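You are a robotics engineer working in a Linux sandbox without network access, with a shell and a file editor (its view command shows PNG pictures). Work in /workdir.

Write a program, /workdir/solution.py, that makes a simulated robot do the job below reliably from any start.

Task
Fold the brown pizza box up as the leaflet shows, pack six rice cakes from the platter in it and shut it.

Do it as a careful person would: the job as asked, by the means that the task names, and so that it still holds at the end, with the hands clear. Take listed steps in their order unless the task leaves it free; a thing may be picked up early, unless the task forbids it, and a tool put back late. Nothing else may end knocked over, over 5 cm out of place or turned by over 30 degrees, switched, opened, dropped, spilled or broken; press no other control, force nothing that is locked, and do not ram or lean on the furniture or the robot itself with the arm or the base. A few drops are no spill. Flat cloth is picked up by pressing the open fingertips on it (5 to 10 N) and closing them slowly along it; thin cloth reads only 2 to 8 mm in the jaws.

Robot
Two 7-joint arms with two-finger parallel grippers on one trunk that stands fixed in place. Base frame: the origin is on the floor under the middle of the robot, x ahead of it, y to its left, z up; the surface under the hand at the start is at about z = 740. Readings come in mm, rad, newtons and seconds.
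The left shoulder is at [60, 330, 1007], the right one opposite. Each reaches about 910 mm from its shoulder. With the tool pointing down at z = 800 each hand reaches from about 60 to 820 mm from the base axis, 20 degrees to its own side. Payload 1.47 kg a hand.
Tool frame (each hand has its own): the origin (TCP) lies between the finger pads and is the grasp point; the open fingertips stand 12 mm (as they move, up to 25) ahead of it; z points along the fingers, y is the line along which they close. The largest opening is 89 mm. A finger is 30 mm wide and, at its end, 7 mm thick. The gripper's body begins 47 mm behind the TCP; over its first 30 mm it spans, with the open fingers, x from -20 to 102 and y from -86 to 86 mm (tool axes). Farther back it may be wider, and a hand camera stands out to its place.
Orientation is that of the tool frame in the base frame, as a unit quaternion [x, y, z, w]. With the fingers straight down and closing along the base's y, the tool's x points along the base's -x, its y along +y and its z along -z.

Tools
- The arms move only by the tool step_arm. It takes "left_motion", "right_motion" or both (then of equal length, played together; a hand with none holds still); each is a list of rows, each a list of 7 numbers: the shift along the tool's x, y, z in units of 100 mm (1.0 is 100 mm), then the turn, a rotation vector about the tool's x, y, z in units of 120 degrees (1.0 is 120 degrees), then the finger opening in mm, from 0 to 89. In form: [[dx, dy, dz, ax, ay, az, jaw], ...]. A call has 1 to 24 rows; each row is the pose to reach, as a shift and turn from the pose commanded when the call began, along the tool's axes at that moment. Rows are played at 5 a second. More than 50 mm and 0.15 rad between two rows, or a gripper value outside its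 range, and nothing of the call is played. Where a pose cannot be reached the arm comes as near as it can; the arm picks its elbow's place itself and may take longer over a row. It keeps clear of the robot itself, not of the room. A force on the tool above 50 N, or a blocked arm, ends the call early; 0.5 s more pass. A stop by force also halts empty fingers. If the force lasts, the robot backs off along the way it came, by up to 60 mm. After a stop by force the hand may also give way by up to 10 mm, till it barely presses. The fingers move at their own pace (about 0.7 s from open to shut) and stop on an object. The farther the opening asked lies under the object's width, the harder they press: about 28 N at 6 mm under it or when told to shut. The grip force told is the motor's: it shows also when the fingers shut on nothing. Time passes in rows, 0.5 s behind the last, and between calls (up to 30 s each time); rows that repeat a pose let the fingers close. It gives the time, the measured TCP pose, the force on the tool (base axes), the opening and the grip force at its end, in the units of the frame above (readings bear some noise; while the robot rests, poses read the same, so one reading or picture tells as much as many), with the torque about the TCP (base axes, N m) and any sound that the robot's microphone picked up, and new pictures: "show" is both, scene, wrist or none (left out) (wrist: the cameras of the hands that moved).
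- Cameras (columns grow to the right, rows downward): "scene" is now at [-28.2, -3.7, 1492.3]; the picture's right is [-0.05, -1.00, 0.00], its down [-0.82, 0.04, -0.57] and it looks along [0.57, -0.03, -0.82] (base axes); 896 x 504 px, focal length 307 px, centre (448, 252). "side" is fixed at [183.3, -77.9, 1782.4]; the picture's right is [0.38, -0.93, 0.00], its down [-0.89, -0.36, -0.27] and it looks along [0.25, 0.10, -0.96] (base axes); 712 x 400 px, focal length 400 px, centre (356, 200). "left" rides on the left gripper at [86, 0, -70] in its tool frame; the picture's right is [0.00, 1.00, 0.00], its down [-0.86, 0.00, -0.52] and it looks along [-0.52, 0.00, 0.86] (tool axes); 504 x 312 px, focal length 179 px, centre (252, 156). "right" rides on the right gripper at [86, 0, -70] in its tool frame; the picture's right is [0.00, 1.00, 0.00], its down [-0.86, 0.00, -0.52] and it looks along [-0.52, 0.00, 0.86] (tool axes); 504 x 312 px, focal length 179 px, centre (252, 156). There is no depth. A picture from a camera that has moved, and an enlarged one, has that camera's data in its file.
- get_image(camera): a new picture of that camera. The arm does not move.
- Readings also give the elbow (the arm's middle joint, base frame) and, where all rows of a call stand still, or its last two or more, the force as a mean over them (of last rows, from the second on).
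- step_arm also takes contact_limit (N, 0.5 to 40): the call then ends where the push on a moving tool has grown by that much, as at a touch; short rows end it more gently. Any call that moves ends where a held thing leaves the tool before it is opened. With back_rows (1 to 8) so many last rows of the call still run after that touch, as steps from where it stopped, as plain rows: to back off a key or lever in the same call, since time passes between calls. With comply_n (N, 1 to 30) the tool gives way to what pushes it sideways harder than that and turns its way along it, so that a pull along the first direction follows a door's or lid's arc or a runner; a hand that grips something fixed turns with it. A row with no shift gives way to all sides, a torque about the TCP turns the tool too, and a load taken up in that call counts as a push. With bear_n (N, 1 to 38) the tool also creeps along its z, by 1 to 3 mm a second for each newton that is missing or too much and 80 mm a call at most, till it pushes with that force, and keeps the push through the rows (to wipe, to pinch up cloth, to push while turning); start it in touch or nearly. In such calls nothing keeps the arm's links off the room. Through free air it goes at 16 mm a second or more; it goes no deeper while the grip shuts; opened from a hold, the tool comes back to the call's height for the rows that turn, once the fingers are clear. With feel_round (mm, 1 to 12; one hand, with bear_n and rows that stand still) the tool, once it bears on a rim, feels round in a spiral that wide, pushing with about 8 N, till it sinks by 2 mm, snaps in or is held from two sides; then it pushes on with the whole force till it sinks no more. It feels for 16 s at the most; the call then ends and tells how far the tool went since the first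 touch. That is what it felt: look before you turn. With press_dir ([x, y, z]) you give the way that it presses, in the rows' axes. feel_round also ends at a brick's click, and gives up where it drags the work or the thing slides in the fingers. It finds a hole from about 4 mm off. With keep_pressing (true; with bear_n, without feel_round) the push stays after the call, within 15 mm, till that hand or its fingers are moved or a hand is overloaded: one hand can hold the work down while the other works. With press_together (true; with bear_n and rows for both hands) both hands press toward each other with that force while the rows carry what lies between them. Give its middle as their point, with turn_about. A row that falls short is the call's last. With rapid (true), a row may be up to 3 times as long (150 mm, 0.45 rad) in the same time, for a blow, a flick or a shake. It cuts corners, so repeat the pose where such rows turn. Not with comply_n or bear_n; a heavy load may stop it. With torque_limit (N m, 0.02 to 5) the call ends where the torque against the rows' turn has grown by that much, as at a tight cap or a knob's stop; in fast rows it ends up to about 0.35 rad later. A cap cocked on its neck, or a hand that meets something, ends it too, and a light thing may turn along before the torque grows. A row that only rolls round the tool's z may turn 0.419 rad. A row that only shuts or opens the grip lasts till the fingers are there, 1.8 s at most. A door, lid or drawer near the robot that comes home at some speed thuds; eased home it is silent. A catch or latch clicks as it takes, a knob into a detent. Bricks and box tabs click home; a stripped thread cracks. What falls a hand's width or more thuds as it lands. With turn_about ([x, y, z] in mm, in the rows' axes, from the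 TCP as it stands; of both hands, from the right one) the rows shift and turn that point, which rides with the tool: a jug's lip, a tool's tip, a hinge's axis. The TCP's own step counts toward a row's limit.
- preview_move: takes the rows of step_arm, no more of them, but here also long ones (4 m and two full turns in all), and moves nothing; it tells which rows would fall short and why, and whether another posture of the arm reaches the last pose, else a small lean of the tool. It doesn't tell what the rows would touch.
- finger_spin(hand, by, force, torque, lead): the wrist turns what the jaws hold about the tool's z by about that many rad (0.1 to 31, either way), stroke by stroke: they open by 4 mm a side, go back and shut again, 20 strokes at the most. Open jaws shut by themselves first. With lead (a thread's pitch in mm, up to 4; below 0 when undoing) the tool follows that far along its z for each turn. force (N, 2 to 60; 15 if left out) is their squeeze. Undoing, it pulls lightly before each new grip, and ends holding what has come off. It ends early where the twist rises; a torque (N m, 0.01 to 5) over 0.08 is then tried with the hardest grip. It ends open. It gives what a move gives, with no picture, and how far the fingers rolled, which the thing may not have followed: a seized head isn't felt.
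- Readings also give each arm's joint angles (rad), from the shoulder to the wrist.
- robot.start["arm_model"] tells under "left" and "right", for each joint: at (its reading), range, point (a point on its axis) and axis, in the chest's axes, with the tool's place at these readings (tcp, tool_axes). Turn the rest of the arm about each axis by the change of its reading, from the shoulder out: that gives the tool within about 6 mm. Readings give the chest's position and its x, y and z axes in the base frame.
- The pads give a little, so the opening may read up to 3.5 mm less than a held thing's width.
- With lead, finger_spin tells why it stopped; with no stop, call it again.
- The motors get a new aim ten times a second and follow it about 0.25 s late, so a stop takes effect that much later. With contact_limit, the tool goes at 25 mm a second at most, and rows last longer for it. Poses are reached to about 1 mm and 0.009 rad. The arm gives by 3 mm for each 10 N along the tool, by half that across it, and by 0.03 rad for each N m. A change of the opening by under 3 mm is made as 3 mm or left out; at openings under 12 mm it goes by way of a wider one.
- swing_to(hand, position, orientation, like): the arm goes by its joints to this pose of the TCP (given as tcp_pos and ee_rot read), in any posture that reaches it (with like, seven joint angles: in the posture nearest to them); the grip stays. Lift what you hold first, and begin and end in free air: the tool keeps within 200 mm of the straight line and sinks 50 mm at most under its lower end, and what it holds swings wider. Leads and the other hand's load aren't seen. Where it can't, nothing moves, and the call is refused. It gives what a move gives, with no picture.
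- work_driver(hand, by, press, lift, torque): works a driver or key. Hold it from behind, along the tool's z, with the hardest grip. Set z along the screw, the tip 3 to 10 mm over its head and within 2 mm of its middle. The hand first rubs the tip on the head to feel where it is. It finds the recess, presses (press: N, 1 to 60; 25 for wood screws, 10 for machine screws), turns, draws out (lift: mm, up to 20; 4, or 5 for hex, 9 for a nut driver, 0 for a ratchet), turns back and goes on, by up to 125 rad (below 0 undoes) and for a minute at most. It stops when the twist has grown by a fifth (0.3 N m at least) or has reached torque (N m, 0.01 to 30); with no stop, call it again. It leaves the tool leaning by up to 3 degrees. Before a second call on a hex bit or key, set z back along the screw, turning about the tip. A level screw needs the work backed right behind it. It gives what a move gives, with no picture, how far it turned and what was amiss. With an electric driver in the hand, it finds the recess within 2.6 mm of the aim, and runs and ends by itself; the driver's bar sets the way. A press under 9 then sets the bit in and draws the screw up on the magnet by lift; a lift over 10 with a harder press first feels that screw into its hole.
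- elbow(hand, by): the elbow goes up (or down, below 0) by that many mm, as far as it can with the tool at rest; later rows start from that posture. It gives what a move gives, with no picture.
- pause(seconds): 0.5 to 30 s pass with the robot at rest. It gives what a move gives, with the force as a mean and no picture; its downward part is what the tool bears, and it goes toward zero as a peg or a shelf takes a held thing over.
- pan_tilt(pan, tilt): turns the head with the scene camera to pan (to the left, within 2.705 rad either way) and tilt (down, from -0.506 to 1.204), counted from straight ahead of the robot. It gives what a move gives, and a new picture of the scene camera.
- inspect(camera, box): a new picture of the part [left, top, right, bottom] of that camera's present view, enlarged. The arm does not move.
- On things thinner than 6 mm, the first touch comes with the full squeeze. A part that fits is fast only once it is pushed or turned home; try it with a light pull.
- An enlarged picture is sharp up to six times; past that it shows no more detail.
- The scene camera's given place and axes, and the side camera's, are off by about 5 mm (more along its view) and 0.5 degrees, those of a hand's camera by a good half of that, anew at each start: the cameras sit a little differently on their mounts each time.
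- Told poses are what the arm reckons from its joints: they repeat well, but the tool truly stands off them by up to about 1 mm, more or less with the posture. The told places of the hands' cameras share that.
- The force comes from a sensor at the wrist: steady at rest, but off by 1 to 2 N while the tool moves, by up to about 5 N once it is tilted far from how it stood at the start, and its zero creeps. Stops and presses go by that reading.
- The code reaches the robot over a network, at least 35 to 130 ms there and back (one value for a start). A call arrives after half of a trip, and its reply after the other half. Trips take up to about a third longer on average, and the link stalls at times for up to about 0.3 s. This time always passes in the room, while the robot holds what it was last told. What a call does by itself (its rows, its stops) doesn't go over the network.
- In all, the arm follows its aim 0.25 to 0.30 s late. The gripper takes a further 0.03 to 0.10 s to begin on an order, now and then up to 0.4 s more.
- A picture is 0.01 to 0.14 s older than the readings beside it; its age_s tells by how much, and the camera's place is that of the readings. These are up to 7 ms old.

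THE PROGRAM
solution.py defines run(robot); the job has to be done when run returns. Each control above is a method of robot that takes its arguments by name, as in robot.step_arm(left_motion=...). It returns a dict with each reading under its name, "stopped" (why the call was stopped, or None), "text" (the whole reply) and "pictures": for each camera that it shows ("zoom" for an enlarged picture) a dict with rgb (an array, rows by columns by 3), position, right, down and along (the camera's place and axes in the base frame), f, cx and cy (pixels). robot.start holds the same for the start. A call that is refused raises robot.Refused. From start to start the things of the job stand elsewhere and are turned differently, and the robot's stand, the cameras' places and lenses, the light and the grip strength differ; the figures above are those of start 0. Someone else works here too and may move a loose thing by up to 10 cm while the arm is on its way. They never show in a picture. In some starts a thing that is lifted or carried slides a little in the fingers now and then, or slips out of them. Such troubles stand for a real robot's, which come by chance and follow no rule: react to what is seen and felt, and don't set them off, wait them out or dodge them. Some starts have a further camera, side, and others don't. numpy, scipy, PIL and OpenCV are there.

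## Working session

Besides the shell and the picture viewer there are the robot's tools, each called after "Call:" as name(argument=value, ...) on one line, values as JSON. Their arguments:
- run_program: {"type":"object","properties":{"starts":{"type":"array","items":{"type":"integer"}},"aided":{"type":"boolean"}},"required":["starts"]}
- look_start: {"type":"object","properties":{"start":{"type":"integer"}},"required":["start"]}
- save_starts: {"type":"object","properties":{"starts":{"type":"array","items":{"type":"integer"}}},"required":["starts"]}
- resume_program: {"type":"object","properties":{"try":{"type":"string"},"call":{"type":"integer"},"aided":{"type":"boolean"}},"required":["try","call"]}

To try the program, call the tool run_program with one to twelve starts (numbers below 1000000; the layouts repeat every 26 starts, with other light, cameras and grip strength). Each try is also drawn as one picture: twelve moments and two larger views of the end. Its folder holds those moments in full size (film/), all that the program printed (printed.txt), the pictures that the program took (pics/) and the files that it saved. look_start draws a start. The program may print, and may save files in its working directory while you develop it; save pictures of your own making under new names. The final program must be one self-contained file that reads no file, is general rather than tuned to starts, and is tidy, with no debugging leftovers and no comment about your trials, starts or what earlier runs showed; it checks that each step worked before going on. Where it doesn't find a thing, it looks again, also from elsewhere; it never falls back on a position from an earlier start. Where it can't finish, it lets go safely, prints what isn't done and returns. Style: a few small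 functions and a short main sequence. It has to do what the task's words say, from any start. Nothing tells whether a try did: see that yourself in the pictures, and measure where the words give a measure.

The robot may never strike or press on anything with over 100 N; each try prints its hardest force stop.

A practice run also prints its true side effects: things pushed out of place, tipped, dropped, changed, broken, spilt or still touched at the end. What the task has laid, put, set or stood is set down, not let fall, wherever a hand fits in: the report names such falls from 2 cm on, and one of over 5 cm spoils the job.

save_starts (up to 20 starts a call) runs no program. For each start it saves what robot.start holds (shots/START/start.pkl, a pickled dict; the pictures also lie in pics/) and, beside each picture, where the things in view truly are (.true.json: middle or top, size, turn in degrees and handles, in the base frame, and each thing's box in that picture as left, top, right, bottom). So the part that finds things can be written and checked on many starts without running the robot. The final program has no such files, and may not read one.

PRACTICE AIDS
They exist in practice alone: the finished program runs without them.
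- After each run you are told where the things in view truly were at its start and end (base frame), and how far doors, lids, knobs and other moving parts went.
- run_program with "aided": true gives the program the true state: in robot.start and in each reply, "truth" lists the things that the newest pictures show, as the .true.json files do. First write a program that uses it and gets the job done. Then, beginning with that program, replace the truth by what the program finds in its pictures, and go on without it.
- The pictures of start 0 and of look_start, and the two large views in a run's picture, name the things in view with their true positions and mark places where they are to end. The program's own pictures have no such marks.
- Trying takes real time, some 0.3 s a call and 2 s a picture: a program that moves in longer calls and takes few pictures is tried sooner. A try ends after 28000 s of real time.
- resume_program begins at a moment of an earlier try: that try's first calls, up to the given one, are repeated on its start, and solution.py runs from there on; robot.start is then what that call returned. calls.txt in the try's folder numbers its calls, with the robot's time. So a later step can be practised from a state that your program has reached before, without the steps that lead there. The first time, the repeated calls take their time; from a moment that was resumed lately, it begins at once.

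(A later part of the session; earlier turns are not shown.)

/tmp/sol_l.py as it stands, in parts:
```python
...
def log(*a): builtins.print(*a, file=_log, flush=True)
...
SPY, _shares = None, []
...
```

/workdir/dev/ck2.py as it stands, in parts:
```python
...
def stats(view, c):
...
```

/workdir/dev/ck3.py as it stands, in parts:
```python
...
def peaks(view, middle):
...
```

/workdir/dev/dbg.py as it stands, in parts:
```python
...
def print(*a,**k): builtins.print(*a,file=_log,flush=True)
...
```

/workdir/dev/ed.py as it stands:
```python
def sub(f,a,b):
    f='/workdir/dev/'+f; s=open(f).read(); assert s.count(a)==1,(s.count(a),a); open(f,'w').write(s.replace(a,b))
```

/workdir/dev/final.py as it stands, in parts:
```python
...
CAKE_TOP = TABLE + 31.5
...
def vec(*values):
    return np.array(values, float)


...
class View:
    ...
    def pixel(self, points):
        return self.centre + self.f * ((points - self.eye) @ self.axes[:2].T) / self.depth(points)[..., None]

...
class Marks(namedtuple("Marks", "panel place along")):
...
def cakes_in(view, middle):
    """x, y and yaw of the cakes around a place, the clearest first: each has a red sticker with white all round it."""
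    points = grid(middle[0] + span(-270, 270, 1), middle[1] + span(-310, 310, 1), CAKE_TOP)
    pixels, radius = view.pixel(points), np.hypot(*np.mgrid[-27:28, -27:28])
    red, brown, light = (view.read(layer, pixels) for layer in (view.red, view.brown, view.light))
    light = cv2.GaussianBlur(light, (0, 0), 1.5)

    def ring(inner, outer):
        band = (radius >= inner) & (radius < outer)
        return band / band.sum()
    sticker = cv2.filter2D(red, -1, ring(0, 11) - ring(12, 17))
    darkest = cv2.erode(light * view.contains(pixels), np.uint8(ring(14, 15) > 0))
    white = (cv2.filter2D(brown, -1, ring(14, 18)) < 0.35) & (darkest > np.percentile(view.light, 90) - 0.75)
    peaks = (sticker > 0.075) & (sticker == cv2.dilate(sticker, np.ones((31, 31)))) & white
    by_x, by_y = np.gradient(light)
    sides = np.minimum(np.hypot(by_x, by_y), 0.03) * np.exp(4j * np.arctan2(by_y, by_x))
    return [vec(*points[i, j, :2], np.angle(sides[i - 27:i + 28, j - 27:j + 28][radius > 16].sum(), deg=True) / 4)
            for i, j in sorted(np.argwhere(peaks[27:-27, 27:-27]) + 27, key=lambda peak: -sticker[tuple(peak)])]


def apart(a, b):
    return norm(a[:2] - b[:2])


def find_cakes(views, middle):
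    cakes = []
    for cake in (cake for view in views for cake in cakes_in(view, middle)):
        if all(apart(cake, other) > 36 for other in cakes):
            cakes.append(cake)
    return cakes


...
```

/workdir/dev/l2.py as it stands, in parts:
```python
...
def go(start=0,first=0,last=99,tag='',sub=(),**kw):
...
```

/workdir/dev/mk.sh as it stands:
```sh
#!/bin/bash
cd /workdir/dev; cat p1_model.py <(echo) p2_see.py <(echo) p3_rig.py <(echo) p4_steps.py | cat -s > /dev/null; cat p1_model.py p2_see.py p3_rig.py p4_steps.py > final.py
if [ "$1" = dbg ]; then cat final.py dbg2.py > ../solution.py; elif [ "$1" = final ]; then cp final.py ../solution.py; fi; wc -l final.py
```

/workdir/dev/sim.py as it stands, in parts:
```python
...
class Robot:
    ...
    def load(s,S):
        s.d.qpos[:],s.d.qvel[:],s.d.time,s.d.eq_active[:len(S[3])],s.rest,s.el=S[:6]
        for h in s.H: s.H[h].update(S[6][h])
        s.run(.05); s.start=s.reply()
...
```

```bash
cd /workdir/dev && cat l2.py | head -60; grep -n "def \|class " sim.py | head -40
```

```text
import sys,time,pickle,os; sys.path.insert(0,'/workdir/dev')
from sim import Robot
def go(start=0,first=0,last=99,tag='',sub=(),**kw):
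    src=''.join(open(f'/workdir/dev/{f}.py').read() for f in 'p1_model p2_see p3_rig p4_steps dbg2'.split()).replace('0.13 * unit(from_sh','0 * unit(from_sh')
    for a,b in sub: assert a in src,a; src=src.replace(a,b)
    G=dict(LOCAL=True,LAST=last,OVERRIDE=True); open('/tmp/sol_l.py','w').write(src); exec(compile(src,'/tmp/sol_l.py','exec'),G)
    r=Robot(start,**dict(dict(pictures=True,iwmax=112),**kw)); os.makedirs('/tmp/ck',exist_ok=True)
    r.keep=lambda i,st: pickle.dump((r.save(),st),open(f'/tmp/ck/f{start}_{i}{tag}.pkl','wb')) if i>first or not first else None
    if first:
        S,G['STATE']=pickle.load(open(f'/tmp/ck/f{start}_{first}{tag}.pkl','rb')); r.load(S)
    try: G['run'](r)
    except Exception: pass
    print('END',round(r.d.time,1),G['fmt'](G['truth'](r.reply())),'maxF',round(r.maxF,1),'near',round(r.near)); r.G=G; return r
if __name__=='__main__':
    r=go(int(sys.argv[1]),int(sys.argv[2]),int(sys.argv[3]),**eval('dict('+(sys.argv[4] if len(sys.argv)>4 else '')+')'))
    if len(sys.argv)>5: eval('r.sheet('+sys.argv[5]+')')
5:def mir(p): return [(-a,b) for a,b in p]
6:def sym(p): return p+mir(p)[::-1]
23:def tip(w): return np.interp(w,[0,15,30,45,60,75,89],[24.2,24.9,24.8,23.4,20.7,17,12.1])
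24:def width(q): return 2*(6.7+57.55*math.cos(.8543+q))
25:def f(a): return ' '.join(f'{x:.6g}' for x in np.ravel(a))
26:def boxv(x,y,z): return [(a,b,c) for a in x for b in y for c in z]
27:class Refused(Exception): pass
28:class Kin:
29:    def __init__(s,m,z0=1007):
32:    def fk(s,q):
37:    def ik(s,q,p,R,n=40,pref=None):
46:def segdist(a,b,c,d):
48:class Robot:
50:    def __init__(s,start=0,mu=.5,mut=.48,My=.21,wt=1.,back=.47,seed=0,cake_kg=.05,verbose=True,pictures=False,shift=(0,0,0),spring=.05,ear=1.6,grip=16,hard=.25,iwmax=172,latch=1,fl=.5):
55:        def geom(name,v,col,extra='',collide=True):
58:        def bgeom(name,x,y,z,col,extra=''):
61:        def panel(n):
72:        def hand(h):
74:            def bar(name,p,w,th):
110:    def say(s,key,t):
112:    def run(s,T):
128:    def pose(s,h): a=s.H[h]['a']; return s.d.qpos[a:a+3]*1000,Ro.from_quat(np.roll(s.d.qpos[a+3:a+7],-1))
129:    def force(s,h): v=s.H[h]['v']; return s.d.qfrc_constraint[v:v+3].copy()
130:    def curl(s,h): return [round(np.degrees(s.d.joint(f'{h}w{i}').qpos[0]+s.d.qpos[s.m.jnt_qposadr[s.m.body(f'{h}s{i}').jntadr[0]]])) for i in(0,1)]
131:    def angles(s): return {n:np.degrees(s.d.qpos[a]) for n,a in zip(s.J,s.qa)}
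132:    def truth(s):
134:        def body(n,name):
138:    def cam(s,n):
142:    def render(s,c,lines=True):
161:    def view(s,az=200,el=30,dist=900,at=None,size=(440,330),f=800):
164:    def reply(s,stopped=None,show=()):
171:    def check(s):
189:    def aim(s,h,p,R): s.H[h]['aim']=[p/1000,np.roll(R.as_quat(),1)]
190:    def step_arm(s,left_motion=None,right_motion=None,show='none',contact_limit=None,rapid=False,**kw):
225:    def swing_to(s,hand,position,orientation,like=None):
236:    def pause(s,seconds): s.run(seconds); return s.reply()
237:    def get_image(s,camera): s.run(.08); return s.reply(show=[camera])
238:    def inspect(s,camera,box):
241:    def save(s): return (s.d.qpos.copy(),s.d.qvel.copy(),s.d.time,s.d.eq_active.copy(),s.rest.copy(),s.el.copy(),{h:{k:v for k,v in H.items() if k!='kin'} for h,H in s.H.items()})
242:    def load(s,S):
```

```bash
cd /workdir/dev && cat > fp.py <<'EOF'
import l2, numpy as np
from PIL import Image
sub=[('''def find_cakes(views, middle):
''','''def find_cakes(views, middle):
    import ck2
    for v in views:
        for c in cakes_in(v, middle):
            T=[vec(*t['centre'][:2]) for t in SPY.cakes]
            if T and min(apart(t,c) for t in T)>20:
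                log('FALSE',v.camera,c,ck2.stats(v,c)); im=np.moveaxis(v.rgb-8,0,2).clip(0,255).astype('uint8').copy(); cv2.circle(im,tuple(int(k) for k in v.pixel(vec(*c[:2],CAKE_TOP))),10,(0,0,255),1); cv2.imwrite('/workdir/my/fp.png',cv2.resize(im[...,::-1],None,fx=2,fy=2)); raise SystemExit
''')]
l2.go(3,18,18,sub=sub)
EOF
OMP_NUM_THREADS=1 timeout 500 python fp.py 2>&1 | grep -A2 FALSE | cut -c1-200
```

```text
FALSE right [490.82 -23.11   0.55] [ 0.09  0.33 -0.37  0.25]
END 328.9 calls 238
END 328.9 x=498 y=-4 yaw=0.3 Nwall=88 Fwall=88 NFE=89 FFE=89 NBE=92 FBE=92 FW=89 WT=88 IW=92 BW=23 lid=6 Nwing=93 Fwing=93 flap=57 maxF 23.4 near 30
```

View /workdir/my/fp.png

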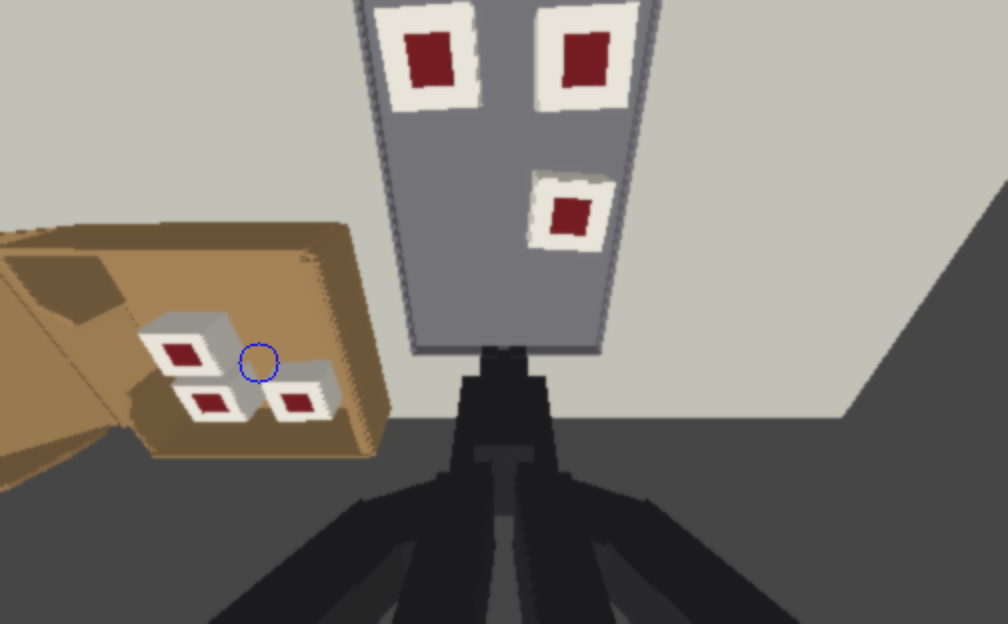

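```bash
cd /workdir/dev && python - <<'EOF'
import pickle,numpy as np
np.set_printoptions(precision=2,suppress=True,linewidth=200)
R=pickle.load(open('/tmp/peaks.pkl','rb'))
A=np.array([r[2:] for r in R]); names=[r[0][4:]+' '+r[1] for r in R]
z,dist,x,y,st,B=A[:,:6].T; D=A[:,6:]
ok=(dist<8)&(st>0.075)&(D[:,2]>-0.75)
for th in (.35,.3,.25,.2,.15,.1): print(th,(ok&(B<th)).sum(), 'of',ok.sum())
print('sticker pct',np.percentile(st[ok&(B<.35)],[0,.1,.5,1,2,5]))
for i in np.where(ok&((B>0.1)|(st<0.1)))[0][:30]: print(names[i],A[i])
print('near-false')
for i in np.where((dist>=8)&(st>0.06)&(st<0.15)&(D[:,2]>-0.85)&(B<0.45))[0][:30]: print(names[i],A[i])
EOF
```

```text
0.35 3414 of 3414
0.3 3413 of 3414
0.25 3413 of 3414
0.2 3413 of 3414
0.15 3412 of 3414
0.1 3409 of 3414
sticker pct [0.08 0.08 0.09 0.09 0.11 0.13]
start135 230_scene [1485.27    2.88  600.34 -165.44    0.09    0.      0.02    0.04    0.04    0.      0.1 ]
start135 230_scene [1485.27    0.4   676.34 -239.44    0.09    0.     -0.06   -0.03   -0.02   -0.03    0.09]
start135 233_scene [1485.27    2.88  600.34 -165.44    0.09   -0.      0.01    0.03    0.03   -0.      0.1 ]
start135 245_scene [1485.27    2.88  600.34 -165.44    0.09   -0.      0.02    0.03    0.03   -0.      0.1 ]
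start135 257_scene [1485.27    2.88  600.34 -165.44    0.09    0.      0.      0.03    0.03    0.      0.1 ]
start135 293_scene [1485.27    2.05  548.34   43.56    0.1     0.     -0.17   -0.09   -0.06   -0.08    0.01]
start135 305_scene [1485.27    2.05  548.34   43.56    0.1    -0.     -0.17   -0.09   -0.05   -0.08    0.  ]
start135 308_scene [1485.27    2.82  547.34   43.56    0.1     0.     -0.05   -0.01   -0.01   -0.05    0.06]
start135 312_scene [1485.27    2.05  548.34   43.56    0.09    0.     -0.13   -0.05   -0.02   -0.02    0.05]
start135 314_scene [1485.27    2.82  547.34   43.56    0.1    -0.     -0.05   -0.02   -0.02   -0.07    0.06]
start139 337_right [1024.02    0.55  403.71   33.2     0.08    0.     -0.14   -0.02    0.03    0.02    0.08]
start139 339_right [1023.82    1.53  404.71   33.2     0.08    0.     -0.03    0.01    0.02   -0.      0.09]
start141 324_right [893.56   4.97 406.74 -66.65   0.21   0.1   -0.74  -0.62  -0.53  -0.53  -0.32]
start146 342_right [1030.43    0.93  352.77    9.68    0.09    0.     -0.43   -0.32   -0.26   -0.26   -0.17]
start146 342_right [1030.43    0.78  401.77    9.68    0.1     0.     -0.16   -0.08   -0.06   -0.07   -0.  ]
start146 344_right [1030.53    0.93  352.77    9.68    0.09    0.     -0.41   -0.31   -0.26   -0.26   -0.17]
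start146 344_right [1030.53    0.78  401.77    9.68    0.1     0.     -0.15   -0.07   -0.05   -0.07    0.  ]
start147 239_right [1032.4     0.96  549.31 -291.94    0.09    0.      0.09    0.14    0.16    0.15    0.2 ]
start147 279_scene [1472.58    0.96  624.31 -216.94    0.09    0.     -0.03   -0.02   -0.02   -0.05    0.07]
start147 291_scene [1472.58    0.21  624.31 -217.94    0.1     0.     -0.04   -0.01   -0.01   -0.04    0.07]
start150 299_right [ 898.41    3.53  472.63 -294.18    0.1    -0.      0.07    0.1     0.13    0.13    0.18]
start153 325_right [899.07   1.56 450.37  31.18   0.25   0.34  -0.74  -0.73  -0.71  -0.73  -0.31]
start153 341_right [1030.54    0.75  401.37   32.18    0.09    0.     -0.11    0.01    0.06    0.06    0.09]
start153 343_right [1030.54    0.75  401.37   32.18    0.09    0.     -0.09    0.02    0.07    0.06    0.09]
start154 259_right [1028.32    0.67  498.55 -290.93    0.08    0.      0.05    0.11    0.15    0.14    0.16]
start154 301_right [893.3    1.39 352.55 -56.93   0.23   0.17  -0.74  -0.65  -0.57  -0.57  -0.3 ]
start156 255_right [1027.32    2.24  499.77 -240.36    0.09    0.      0.11    0.15    0.16    0.13    0.17]
start156 256_scene [1474.35    0.84  497.77 -238.36    0.09    0.      0.02    0.02    0.02   -0.05    0.15]
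start156 256_scene [1474.35    2.13  497.77 -165.36    0.08    0.      0.02    0.02    0.02   -0.06    0.15]
start156 259_scene [1474.35    3.52  422.77 -238.36    0.1     0.      0.11    0.13    0.13    0.07    0.17]
near-false
start135 307_right [980.73  35.7  533.34   3.56   0.06   0.03  -0.98  -0.91  -0.85  -0.85  -0.48]
start142 307_right [981.01  31.97 585.72  -9.07   0.06   0.07  -0.85  -0.82  -0.79  -0.8   -0.38]
start147 317_right [982.68  34.77 479.31 -30.94   0.06   0.05  -0.95  -0.85  -0.81  -0.84  -0.45]
start222 306_right [981.93  34.57 532.25  -1.9    0.09   0.06  -0.87  -0.83  -0.83  -0.84  -0.45]
start234 348_right [979.61  32.49 434.57  -9.55   0.06   0.06  -0.96  -0.91  -0.84  -0.86  -0.45]
start253 246_scene [1485.08   35.78  569.48 -149.31    0.06   -0.     -0.72   -0.72   -0.72   -0.72   -0.37]
```

```bash
cd /workdir/dev && python - <<'EOF'
from ed import sub
sub('p2_see.py','ring(14, 18)) < 0.35)','ring(14, 18)) < 0.2)')
EOF
./mk.sh final; python lint.py; cp final.py final_036.py; cmp final.py ../solution.py && sed -n '/Shutting/,/The job/p' ../solution.py
```

```text
1161 final.py
unused run
long fit 23
long pack 21
unused arg __missing__ name
lines 1162 max 120 >120: 0 >130 0
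# ---------------------------------------------------------------- Shutting

def at_front(box, v, height=59, lean=12, jaw=0):
    """The fingers' narrow side facing the box, with the bulk of the hand behind them."""
    return tip_at(box.at(0, v, height), box.tool(-90, -90, lean), jaw, -15)


def over_lid(box, lid, v=216.5, back_wall=90):
    """The fingertips on the lid's outer face."""
    bent = box.but(back_wall=back_wall, lid=lid)
    R = box.tool(0, 90, ramp(back_wall, 55, 90, 50, 32))
    return touch(bent.at(0, v, -CARD / 2, "lid"), R, bent.way(0, 0, 1, "lid"))


def swing_lid_over(rig, box):
    """Lifts the lid by its end and pushes it over."""
    def pose(angle):
        lid = max(box["lid"] + 6, angle - 90)
        R, depth = box.tool(0, 90, ramp(angle, 90, 180, 35, 25)), ramp(angle, 16, 66, 17, 24)
        return behind(box.but(back_wall=angle - lid, lid=lid), "lid", 0, 314, R, depth, inward=(0, -1))
    first = max(16, box["back_wall"] + box["lid"] - 2)
    hook(rig, "left", pose(first), box.way(0, 9, -3))
    rig.go("left", *map(pose, span(first, 156, 6)), step=22)
    rig.go("left", over_lid(box, 66, 290), over_lid(box, 66), step=12)


def push_lid_over(rig, box):
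    """A lid that has sprung back is pushed near its crease, so that the back wall comes upright first."""
    lid, walls = box["lid"], span(box["back_wall"], 90, 6)
    way = [over_lid(box, ramp(wall, 50, 90, lid, lid + 8), 158, wall) for wall in walls]
    hook(rig, "left", way[0], box.way(0, 12))
    rig.go("left", *way, over_lid(box, 63, 180), over_lid(box, 66), step=10)


def tuck_flap(rig, box):
    """After a fresh look, the left hand lowers the lid while the right steers the flap in behind the front wall."""
    rig.go("right", at_front(box, -135, 45), at_front(box, -135, 86))
    rig.holding.add("left")
    seen = box.but(back_wall=90, lid=66)
    look(rig, seen)
    box.update(x=seen["x"], y=seen["y"], yaw=seen["yaw"])
    inward = [at_front(box, *spot) for spot in ((-108, 88), (-97.5, 78), (-91, 70), (-83, 63.5), (-75, 59))]
    rig.go("left", over_lid(box, 66), step=12)
    rig.go("right", *inward, step=7)
    angles = span(67, 87, 2)
    guiding = [at_front(box, v) for v in np.interp(angles, [76, 79, 87], [-75, -78, -94])]
    if not rig.both(left=[over_lid(box, angle) for angle in angles], right=guiding, contact_limit=20):
        rig.both(left=[over_lid(box, 66)], right=[at_front(box, -170, 80)], step=8)
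        raise Trouble("the flap did not go in")
    rig.go("right", at_front(box, -100, 85), step=15)


def shut(rig, box):
    """The right hand's open fingers stand at the front wall while the lid comes over, so that the tray can't slide."""
    if box["lid"] < 78:
        come_down(rig, "right", at_front(box, -110, 37, 20, 70), 100)
        rig.go("right", at_front(box, -96, 37, 20, 70), step=8)
        (push_lid_over if box["lid"] > 30 else swing_lid_over)(rig, box)
        tuck_flap(rig, box)
    flat = tip_at(box.at(0, -79, 51.5), box.tool(-90))
    rig.go("right", shifted(flat, 32 * Z), step=25)
    rig.both(right=[flat, shifted(flat, -6 * Z)], left=[shifted(rig.aim["left"], box.way(0, 15, 30))], step=6)
    rig.wait(2)
    rig.go("right", shifted(flat, 30 * Z), step=10)
    for hand in HANDS:
        hover(rig, box, hand)
    rig.wait(3)


# ---------------------------------------------------------------- The job
```

Call:
run_program(starts=[261,264,266,268,270,272,273,276,278,280,281,282])

```text
start 261: the program ran to its end; ended at 541 s after 309 calls; force stops 0; side effects: none; picture: runs/036_start261/film.png
truly, at the start (base frame, mm): brown pizza box middle [600.0, 116.0, 741.0], turned 0.0 degrees; rice cake middle [600.0, -168.0, 758.0], turned -94.0 degrees; brown pizza box inside top [600.0, 118.0, 743.0], turned 0.0 degrees; rice cake middle [525.0, -168.0, 758.0], turned -87.0 degrees; rice cake middle [675.0, -168.0, 758.0], turned -89.0 degrees; rice cake middle [675.0, -242.0, 758.0], turned -89.0 degrees; rice cake middle [525.0, -242.0, 758.0], turned -87.0 degrees; rice cake middle [600.0, -242.0, 758.0], turned -94.0 degrees; brown pizza box left side middle [488.0, 116.0, 741.0], turned to 0.0 degrees (shut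 90.0, open 0.0); brown pizza box left back ear middle [489.0, 233.0, 741.0], turned to 0.0 degrees (shut 90.0, open 0.0); brown pizza box left front ear middle [488.0, -1.0, 741.0], turned to -0.0 degrees (shut 90.0, open 0.0); brown pizza box back wall middle [600.0, 233.0, 741.0], turned to -0.0 degrees (shut 90.0, open 0.0); brown pizza box left lid wing middle [498.0, 348.0, 741.0], turned to 0.0 degrees (shut 90.0, open 0.0); brown pizza box front wall middle [600.0, 0.0, 741.0], turned to -0.0 degrees (shut 90.0, open 0.0); brown pizza box wall top middle [600.0, -29.0, 741.0], turned to -0.0 degrees (shut 90.0, open 0.0); brown pizza box lid middle [600.0, 345.0, 741.0], turned to 0.0 degrees (shut 90.0, open 0.0)
truly, at the end (base frame, mm): brown pizza box middle [501.0, -6.0, 741.0], turned 0.0 degrees; rice cake middle [452.0, 32.0, 757.0], turned -90.0 degrees; brown pizza box inside top [501.0, -5.0, 743.0], turned 0.0 degrees; rice cake middle [452.0, -37.0, 757.0], turned -90.0 degrees; rice cake middle [501.0, 33.0, 757.0], turned -90.0 degrees; rice cake middle [501.0, -37.0, 757.0], turned -90.0 degrees; rice cake middle [551.0, 32.0, 757.0], turned -90.0 degrees; rice cake middle [550.0, -38.0, 757.0], turned -90.0 degrees; brown pizza box wall top middle [501.0, -95.0, 792.0], turned to 84.7 degrees (shut 90.0, open 0.0); brown pizza box lid flap middle [501.0, -87.0, 771.0], turned to 85.9 degrees (shut 90.0, open 0.0); brown pizza box front wall middle [501.0, -98.0, 767.0], turned to 89.5 degrees (shut 90.0, open 0.0); brown pizza box inner wall middle [501.0, -92.0, 767.0], turned to 95.7 degrees (shut 90.0, open 0.0); brown pizza box right front ear middle [559.0, -95.0, 767.0], turned to 89.6 degrees (shut 90.0, open 0.0); brown pizza box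 left front ear middle [444.0, -95.0, 767.0], turned to 89.6 degrees (shut 90.0, open 0.0); brown pizza box lid middle [501.0, 1.0, 792.0], turned to 92.4 degrees (shut 90.0, open 0.0); brown pizza box right lid wing middle [582.0, -2.0, 772.0], turned to 92.0 degrees (shut 90.0, open 0.0)
truly, parts that move: brown pizza box left side turns from 90 (shut) to 0 (open) degrees: 0 at the start, 0 to 146.8 on the way, 88.9 at the end; brown pizza box left back ear turns from 90 (shut) to 0 (open) degrees: 0 at the start, -27.9 to 171.1 on the way, 91.2 at the end; brown pizza box left front ear turns from 90 (shut) to 0 (open) degrees: -0 at the start, -27.9 to 170.9 on the way, 89.6 at the end; brown pizza box back wall turns from 90 (shut) to 0 (open) degrees: -0 at the start, -0.1 to 90.5 on the way, 87.5 at the end; brown pizza box left lid wing turns from 90 (shut) to 0 (open) degrees: 0 at the start, 0 to 170.2 on the way, 93.5 at the end; brown pizza box front wall turns from 90 (shut) to 0 (open) degrees: -0 at the start, -0 to 90.7 on the way, 89.5 at the end; brown pizza box wall top turns from 90 (shut) to 0 (open) degrees: -0 at the start, -0 to 98.1 on the way, 84.7 at the end; brown pizza box lid turns from 90 (shut) to 0 (open) degrees: 0 at the start, -1.9 to 92.4 on the way, 92.4 at the end

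start 264: the program ran to its end; ended at 533 s after 312 calls; force stops 0; side effects: none; picture: runs/036_start264/film.png
truly, at the start (base frame, mm): brown pizza box middle [600.0, 116.0, 741.0], turned 0.0 degrees; rice cake middle [675.0, -242.0, 758.0], turned -89.0 degrees; brown pizza box inside top [600.0, 118.0, 743.0], turned 0.0 degrees; rice cake middle [600.0, -168.0, 758.0], turned -94.0 degrees; rice cake middle [525.0, -242.0, 758.0], turned -87.0 degrees; rice cake middle [675.0, -168.0, 758.0], turned -89.0 degrees; rice cake middle [525.0, -168.0, 758.0], turned -87.0 degrees; rice cake middle [600.0, -242.0, 758.0], turned -94.0 degrees; brown pizza box left side middle [488.0, 116.0, 741.0], turned to 0.0 degrees (shut 90.0, open 0.0); brown pizza box left back ear middle [489.0, 233.0, 741.0], turned to 0.0 degrees (shut 90.0, open 0.0); brown pizza box left front ear middle [488.0, -1.0, 741.0], turned to -0.0 degrees (shut 90.0, open 0.0); brown pizza box back wall middle [600.0, 233.0, 741.0], turned to -0.0 degrees (shut 90.0, open 0.0); brown pizza box front wall middle [600.0, 0.0, 741.0], turned to -0.0 degrees (shut 90.0, open 0.0); brown pizza box wall top middle [600.0, -29.0, 741.0], turned to -0.0 degrees (shut 90.0, open 0.0); brown pizza box inner wall middle [600.0, -57.0, 741.0], turned to 0.0 degrees (shut 90.0, open 0.0); brown pizza box left lid wing middle [498.0, 348.0, 741.0], turned to 0.0 degrees (shut 90.0, open 0.0)
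truly, at the end (base frame, mm): brown pizza box middle [502.0, -6.0, 741.0], turned 0.0 degrees; rice cake middle [453.0, 32.0, 757.0], turned -89.0 degrees; brown pizza box inside top [502.0, -5.0, 743.0], turned 0.0 degrees; rice cake middle [452.0, -37.0, 757.0], turned -90.0 degrees; rice cake middle [501.0, 33.0, 757.0], turned -89.0 degrees; rice cake middle [501.0, -37.0, 757.0], turned -90.0 degrees; rice cake middle [550.0, 33.0, 757.0], turned -89.0 degrees; rice cake middle [551.0, -37.0, 757.0], turned -90.0 degrees; brown pizza box wall top middle [503.0, -95.0, 792.0], turned to 84.7 degrees (shut 90.0, open 0.0); brown pizza box lid flap middle [503.0, -87.0, 771.0], turned to 85.9 degrees (shut 90.0, open 0.0); brown pizza box front wall middle [503.0, -98.0, 767.0], turned to 89.5 degrees (shut 90.0, open 0.0); brown pizza box inner wall middle [503.0, -91.0, 767.0], turned to 95.8 degrees (shut 90.0, open 0.0); brown pizza box right front ear middle [560.0, -94.0, 767.0], turned to 89.6 degrees (shut 90.0, open 0.0); brown pizza box left front ear middle [445.0, -95.0, 767.0], turned to 89.6 degrees (shut 90.0, open 0.0); brown pizza box lid middle [502.0, 1.0, 792.0], turned to 92.4 degrees (shut 90.0, open 0.0); brown pizza box right lid wing middle [584.0, -2.0, 772.0], turned to 92.0 degrees (shut 90.0, open 0.0)
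truly, parts that move: brown pizza box left side turns from 90 (shut) to 0 (open) degrees: 0 at the start, 0 to 145.8 on the way, 88.9 at the end; brown pizza box left back ear turns from 90 (shut) to 0 (open) degrees: 0 at the start, -26.5 to 172 on the way, 89.6 at the end; brown pizza box left front ear turns from 90 (shut) to 0 (open) degrees: -0 at the start, -26.6 to 170.6 on the way, 89.6 at the end; brown pizza box back wall turns from 90 (shut) to 0 (open) degrees: -0 at the start, -0.2 to 90.5 on the way, 87.5 at the end; brown pizza box front wall turns from 90 (shut) to 0 (open) degrees: -0 at the start, -0 to 90.7 on the way, 89.5 at the end; brown pizza box wall top turns from 90 (shut) to 0 (open) degrees: -0 at the start, -0 to 98.1 on the way, 84.7 at the end; brown pizza box inner wall turns from 90 (shut) to 0 (open) degrees: 0 at the start, 0 to 108.7 on the way, 95.8 at the end; brown pizza box left lid wing turns from 90 (shut) to 0 (open) degrees: 0 at the start, 0 to 169.1 on the way, 92.5 at the end

start 266: the program ran to its end; ended at 552 s after 309 calls; force stops 0; side effects: none; picture: runs/036_start266/film.png
truly, at the start (base frame, mm): brown pizza box middle [600.0, 116.0, 741.0], turned 0.0 degrees; rice cake middle [675.0, -242.0, 758.0], turned -89.0 degrees; brown pizza box inside top [600.0, 118.0, 743.0], turned 0.0 degrees; rice cake middle [600.0, -168.0, 758.0], turned -94.0 degrees; rice cake middle [675.0, -168.0, 758.0], turned -89.0 degrees; rice cake middle [525.0, -168.0, 758.0], turned -87.0 degrees; rice cake middle [525.0, -242.0, 758.0], turned -87.0 degrees; rice cake middle [600.0, -242.0, 758.0], turned -94.0 degrees; brown pizza box left side middle [488.0, 116.0, 741.0], turned to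 0.0 degrees (shut 90.0, open 0.0); brown pizza box left back ear middle [489.0, 233.0, 741.0], turned to 0.0 degrees (shut 90.0, open 0.0); brown pizza box left front ear middle [488.0, -1.0, 741.0], turned to -0.0 degrees (shut 90.0, open 0.0); brown pizza box back wall middle [600.0, 233.0, 741.0], turned to -0.0 degrees (shut 90.0, open 0.0); brown pizza box front wall middle [600.0, 0.0, 741.0], turned to -0.0 degrees (shut 90.0, open 0.0); brown pizza box wall top middle [600.0, -29.0, 741.0], turned to -0.0 degrees (shut 90.0, open 0.0); brown pizza box left lid wing middle [498.0, 348.0, 741.0], turned to 0.0 degrees (shut 90.0, open 0.0); brown pizza box inner wall middle [600.0, -57.0, 741.0], turned to 0.0 degrees (shut 90.0, open 0.0)
truly, at the end (base frame, mm): brown pizza box middle [503.0, -6.0, 741.0], turned 0.0 degrees; rice cake middle [452.0, 32.0, 757.0], turned -90.0 degrees; brown pizza box inside top [503.0, -5.0, 743.0], turned 0.0 degrees; rice cake middle [452.0, -38.0, 757.0], turned -90.0 degrees; rice cake middle [501.0, 32.0, 757.0], turned -90.0 degrees; rice cake middle [503.0, -37.0, 757.0], turned -90.0 degrees; rice cake middle [551.0, 32.0, 757.0], turned -90.0 degrees; rice cake middle [551.0, -37.0, 757.0], turned -90.0 degrees; brown pizza box wall top middle [503.0, -95.0, 792.0], turned to 83.4 degrees (shut 90.0, open 0.0); brown pizza box lid flap middle [503.0, -87.0, 771.0], turned to 85.9 degrees (shut 90.0, open 0.0); brown pizza box front wall middle [503.0, -98.0, 767.0], turned to 89.5 degrees (shut 90.0, open 0.0); brown pizza box inner wall middle [503.0, -92.0, 768.0], turned to 97.1 degrees (shut 90.0, open 0.0); brown pizza box right front ear middle [560.0, -95.0, 767.0], turned to 89.6 degrees (shut 90.0,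 open 0.0); brown pizza box left front ear middle [445.0, -95.0, 767.0], turned to 89.6 degrees (shut 90.0, open 0.0); brown pizza box lid middle [503.0, 1.0, 792.0], turned to 92.4 degrees (shut 90.0, open 0.0); brown pizza box right lid wing middle [584.0, -2.0, 772.0], turned to 92.7 degrees (shut 90.0, open 0.0)
truly, parts that move: brown pizza box left side turns from 90 (shut) to 0 (open) degrees: 0 at the start, 0 to 146.1 on the way, 88.8 at the end; brown pizza box left back ear turns from 90 (shut) to 0 (open) degrees: 0 at the start, -27.8 to 171 on the way, 89.2 at the end; brown pizza box left front ear turns from 90 (shut) to 0 (open) degrees: -0 at the start, -27.8 to 170.6 on the way, 89.6 at the end; brown pizza box back wall turns from 90 (shut) to 0 (open) degrees: -0 at the start, -0.1 to 90.5 on the way, 87.5 at the end; brown pizza box front wall turns from 90 (shut) to 0 (open) degrees: -0 at the start, -0 to 90.7 on the way, 89.5 at the end; brown pizza box wall top turns from 90 (shut) to 0 (open) degrees: -0 at the start, -0 to 98.1 on the way, 83.4 at the end; brown pizza box left lid wing turns from 90 (shut) to 0 (open) degrees: 0 at the start, 0 to 170.8 on the way, 94.2 at the end; brown pizza box inner wall turns from 90 (shut) to 0 (open) degrees: 0 at the start, 0 to 109.8 on the way, 97.1 at the end

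start 268: the program ran to its end; ended at 555 s after 309 calls; force stops 0; side effects: none; picture: runs/036_start268/film.png
truly, at the start (base frame, mm): brown pizza box middle [600.0, 116.0, 741.0], turned 0.0 degrees; rice cake middle [525.0, -168.0, 758.0], turned -87.0 degrees; brown pizza box inside top [600.0, 118.0, 743.0], turned 0.0 degrees; rice cake middle [600.0, -242.0, 758.0], turned -94.0 degrees; rice cake middle [525.0, -242.0, 758.0], turned -87.0 degrees; rice cake middle [675.0, -242.0, 758.0], turned -89.0 degrees; rice cake middle [675.0, -168.0, 758.0], turned -89.0 degrees; rice cake middle [600.0, -168.0, 758.0], turned -94.0 degrees; brown pizza box left side middle [488.0, 116.0, 741.0], turned to 0.0 degrees (shut 90.0, open 0.0); brown pizza box left front ear middle [488.0, -1.0, 741.0], turned to -0.0 degrees (shut 90.0, open 0.0); brown pizza box left back ear middle [489.0, 233.0, 741.0], turned to 0.0 degrees (shut 90.0, open 0.0); brown pizza box front wall middle [600.0, 0.0, 741.0], turned to -0.0 degrees (shut 90.0, open 0.0); brown pizza box back wall middle [600.0, 233.0, 741.0], turned to -0.0 degrees (shut 90.0, open 0.0); brown pizza box wall top middle [600.0, -29.0, 741.0], turned to -0.0 degrees (shut 90.0, open 0.0); brown pizza box inner wall middle [600.0, -57.0, 741.0], turned to 0.0 degrees (shut 90.0, open 0.0); brown pizza box left lid wing middle [498.0, 348.0, 741.0], turned to 0.0 degrees (shut 90.0, open 0.0)
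truly, at the end (base frame, mm): brown pizza box middle [501.0, -3.0, 741.0], turned 0.0 degrees; rice cake middle [451.0, 35.0, 757.0], turned -89.0 degrees; brown pizza box inside top [501.0, -1.0, 743.0], turned 0.0 degrees; rice cake middle [451.0, -35.0, 757.0], turned -89.0 degrees; rice cake middle [500.0, 36.0, 757.0], turned -90.0 degrees; rice cake middle [499.0, -34.0, 757.0], turned -89.0 degrees; rice cake middle [550.0, 36.0, 757.0], turned -90.0 degrees; rice cake middle [549.0, -34.0, 757.0], turned -90.0 degrees; brown pizza box wall top middle [502.0, -92.0, 792.0], turned to 86.2 degrees (shut 90.0, open 0.0); brown pizza box lid flap middle [502.0, -84.0, 771.0], turned to 85.9 degrees (shut 90.0, open 0.0); brown pizza box front wall middle [502.0, -95.0, 767.0], turned to 89.5 degrees (shut 90.0, open 0.0); brown pizza box inner wall middle [502.0, -88.0, 767.0], turned to 94.2 degrees (shut 90.0, open 0.0); brown pizza box right front ear middle [559.0, -91.0, 767.0], turned to 89.6 degrees (shut 90.0, open 0.0); brown pizza box left front ear middle [444.0, -92.0, 767.0], turned to 89.6 degrees (shut 90.0, open 0.0); brown pizza box lid middle [501.0, 4.0, 791.0], turned to 92.5 degrees (shut 90.0, open 0.0); brown pizza box right lid wing middle [582.0, 1.0, 772.0], turned to 93.1 degrees (shut 90.0, open 0.0)
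truly, parts that move: brown pizza box left side turns from 90 (shut) to 0 (open) degrees: 0 at the start, 0 to 145.5 on the way, 88.9 at the end; brown pizza box left front ear turns from 90 (shut) to 0 (open) degrees: -0 at the start, -26 to 170 on the way, 89.6 at the end; brown pizza box left back ear turns from 90 (shut) to 0 (open) degrees: 0 at the start, -26 to 170.2 on the way, 91.8 at the end; brown pizza box front wall turns from 90 (shut) to 0 (open) degrees: -0 at the start, -0 to 90.7 on the way, 89.5 at the end; brown pizza box back wall turns from 90 (shut) to 0 (open) degrees: -0 at the start, -0.1 to 90.6 on the way, 87.5 at the end; brown pizza box wall top turns from 90 (shut) to 0 (open) degrees: -0 at the start, -0 to 98.1 on the way, 86.2 at the end; brown pizza box inner wall turns from 90 (shut) to 0 (open) degrees: 0 at the start, 0 to 107.9 on the way, 94.2 at the end; brown pizza box left lid wing turns from 90 (shut) to 0 (open) degrees: 0 at the start, 0 to 170.5 on the way, 93.7 at the end

start 270: the program ran to its end; ended at 532 s after 309 calls; force stops 0; side effects: none; picture: runs/036_start270/film.png
truly, at the start (base frame, mm): brown pizza box middle [600.0, 116.0, 741.0], turned 0.0 degrees; rice cake middle [600.0, -168.0, 758.0], turned -94.0 degrees; brown pizza box inside top [600.0, 118.0, 743.0], turned 0.0 degrees; rice cake middle [525.0, -168.0, 758.0], turned -87.0 degrees; rice cake middle [675.0, -242.0, 758.0], turned -89.0 degrees; rice cake middle [525.0, -242.0, 758.0], turned -87.0 degrees; rice cake middle [600.0, -242.0, 758.0], turned -94.0 degrees; rice cake middle [675.0, -168.0, 758.0], turned -89.0 degrees; brown pizza box left side middle [488.0, 116.0, 741.0], turned to 0.0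 degrees (shut 90.0, open 0.0); brown pizza box left front ear middle [488.0, -1.0, 741.0], turned to -0.0 degrees (shut 90.0, open 0.0); brown pizza box front wall middle [600.0, 0.0, 741.0], turned to -0.0 degrees (shut 90.0, open 0.0); brown pizza box left back ear middle [489.0, 233.0, 741.0], turned to 0.0 degrees (shut 90.0, open 0.0); brown pizza box wall top middle [600.0, -29.0, 741.0], turned to -0.0 degrees (shut 90.0, open 0.0); brown pizza box inner wall middle [600.0, -57.0, 741.0], turned to 0.0 degrees (shut 90.0, open 0.0); brown pizza box back wall middle [600.0, 233.0, 741.0], turned to -0.0 degrees (shut 90.0, open 0.0); brown pizza box right side middle [712.0, 116.0, 741.0], turned to 0.0 degrees (shut 90.0, open 0.0)
truly, at the end (base frame, mm): brown pizza box middle [502.0, -3.0, 741.0], turned 1.0 degrees; rice cake middle [451.0, 36.0, 757.0], turned -89.0 degrees; brown pizza box inside top [502.0, -1.0, 743.0], turned 1.0 degrees; rice cake middle [452.0, -33.0, 757.0], turned -89.0 degrees; rice cake middle [500.0, 37.0, 757.0], turned -89.0 degrees; rice cake middle [500.0, -33.0, 757.0], turned -89.0 degrees; rice cake middle [549.0, 37.0, 757.0], turned -89.0 degrees; rice cake middle [550.0, -33.0, 757.0], turned -89.0 degrees; brown pizza box wall top middle [503.0, -91.0, 792.0], turned to 85.9 degrees (shut 90.0, open 0.0); brown pizza box lid flap middle [502.0, -85.0, 771.0], turned to 88.7 degrees (shut 90.0, open 0.0); brown pizza box front wall middle [503.0, -95.0, 767.0], turned to 89.5 degrees (shut 90.0, open 0.0); brown pizza box inner wall middle [503.0, -88.0, 767.0], turned to 94.6 degrees (shut 90.0, open 0.0); brown pizza box right front ear middle [560.0, -91.0, 767.0], turned to 89.6 degrees (shut 90.0, open 0.0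); brown pizza box left front ear middle [445.0, -92.0, 767.0], turned to 89.6 degrees (shut 90.0, open 0.0); brown pizza box lid middle [502.0, 2.0, 792.0], turned to 90.1 degrees (shut 90.0, open 0.0); brown pizza box right lid wing middle [583.0, 0.0, 772.0], turned to 92.2 degrees (shut 90.0, open 0.0)
truly, parts that move: brown pizza box left side turns from 90 (shut) to 0 (open) degrees: 0 at the start, 0 to 145.5 on the way, 88.9 at the end; brown pizza box left front ear turns from 90 (shut) to 0 (open) degrees: -0 at the start, -25.9 to 169.6 on the way, 89.6 at the end; brown pizza box front wall turns from 90 (shut) to 0 (open) degrees: -0 at the start, -0 to 90.7 on the way, 89.5 at the end; brown pizza box left back ear turns from 90 (shut) to 0 (open) degrees: 0 at the start, -25.8 to 170.7 on the way, 88.5 at the end; brown pizza box wall top turns from 90 (shut) to 0 (open) degrees: -0 at the start, -0 to 98.1 on the way, 85.9 at the end; brown pizza box inner wall turns from 90 (shut) to 0 (open) degrees: 0 at the start, -0.5 to 107.1 on the way, 94.6 at the end; brown pizza box back wall turns from 90 (shut) to 0 (open) degrees: -0 at the start, -0.1 to 90.5 on the way, 89.9 at the end; brown pizza box right side turns from 90 (shut) to 0 (open) degrees: 0 at the start, 0 to 146.7 on the way, 88.9 at the end

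start 272: the program ran to its end; ended at 535 s after 311 calls; force stops 0; side effects: none; picture: runs/036_start272/film.png
truly, at the start (base frame, mm): brown pizza box middle [650.0, 116.0, 741.0], turned 0.0 degrees; rice cake middle [575.0, -168.0, 758.0], turned -87.0 degrees; brown pizza box inside top [650.0, 118.0, 743.0], turned 0.0 degrees; rice cake middle [575.0, -242.0, 758.0], turned -87.0 degrees; rice cake middle [650.0, -242.0, 758.0], turned -94.0 degrees; rice cake middle [725.0, -168.0, 758.0], turned -89.0 degrees; rice cake middle [725.0, -242.0, 758.0], turned -89.0 degrees; rice cake middle [650.0, -168.0, 758.0], turned -94.0 degrees; steel cup middle [430.0, -620.0, 779.0], turned 0.0 degrees; bamboo basket middle [230.0, -755.0, 758.0], turned 0.0 degrees; brown pizza box left side middle [538.0, 116.0, 741.0], turned to 0.0 degrees (shut 90.0, open 0.0); brown pizza box left back ear middle [539.0, 233.0, 741.0], turned to 0.0 degrees (shut 90.0, open 0.0); brown pizza box left front ear middle [538.0, -1.0, 741.0], turned to -0.0 degrees (shut 90.0, open 0.0); brown pizza box left lid wing middle [548.0, 348.0, 741.0], turned to 0.0 degrees (shut 90.0, open 0.0); brown pizza box back wall middle [650.0, 233.0, 741.0], turned to -0.0 degrees (shut 90.0, open 0.0); rice bowl middle [570.0, -650.0, 768.0], turned 0.0 degrees
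truly, at the end (base frame, mm): brown pizza box middle [550.0, -3.0, 741.0], turned 0.0 degrees; rice cake middle [500.0, 37.0, 757.0], turned -89.0 degrees; brown pizza box inside top [550.0, -1.0, 743.0], turned 0.0 degrees; rice cake middle [502.0, -32.0, 757.0], turned -90.0 degrees; rice cake middle [550.0, 37.0, 757.0], turned -90.0 degrees; rice cake middle [551.0, -32.0, 757.0], turned -90.0 degrees; rice cake middle [598.0, 38.0, 757.0], turned -90.0 degrees; rice cake middle [599.0, -32.0, 757.0], turned -90.0 degrees; brown pizza box wall top middle [550.0, -91.0, 792.0], turned to 83.7 degrees (shut 90.0, open 0.0); brown pizza box lid flap middle [550.0, -83.0, 771.0], turned to 85.9 degrees (shut 90.0, open 0.0); brown pizza box front wall middle [550.0, -95.0, 767.0], turned to 89.5 degrees (shut 90.0, open 0.0); brown pizza box inner wall middle [550.0, -88.0, 768.0], turned to 96.8 degrees (shut 90.0, open 0.0); brown pizza box right front ear middle [608.0, -91.0, 767.0], turned to 89.6 degrees (shut 90.0, open 0.0); brown pizza box left front ear middle [493.0, -91.0, 767.0], turned to 89.6 degrees (shut 90.0, open 0.0); brown pizza box lid middle [550.0, 4.0, 792.0], turned to 92.4 degrees (shut 90.0, open 0.0); brown pizza box right lid wing middle [632.0, 1.0, 772.0], turned to 92.2 degrees (shut 90.0, open 0.0)
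truly, parts that move: brown pizza box left side turns from 90 (shut) to 0 (open) degrees: 0 at the start, 0 to 146 on the way, 88.8 at the end; brown pizza box left back ear turns from 90 (shut) to 0 (open) degrees: 0 at the start, -27.2 to 171 on the way, 88.9 at the end; brown pizza box left front ear turns from 90 (shut) to 0 (open) degrees: -0 at the start, -27.2 to 171 on the way, 89.6 at the end; brown pizza box left lid wing turns from 90 (shut) to 0 (open) degrees: 0 at the start, 0 to 172 on the way, 94.7 at the end; brown pizza box back wall turns from 90 (shut) to 0 (open) degrees: -0 at the start, -0.1 to 90.5 on the way, 87.5 at the end; brown pizza box lid turns from 90 (shut) to 0 (open) degrees: 0 at the start, -1.7 to 92.4 on the way, 92.4 at the end; brown pizza box right lid wing turns from 90 (shut) to 0 (open) degrees: 0 at the start, 0 to 167.9 on the way, 92.2 at the end; brown pizza box lid flap turns from 90 (shut) to 0 (open) degrees: 0 at the start, 0 to 102.5 on the way, 85.9 at the end

start 273: the program ran to its end; ended at 579 s after 329 calls; force stops 0; side effects: none; picture: runs/036_start273/film.png
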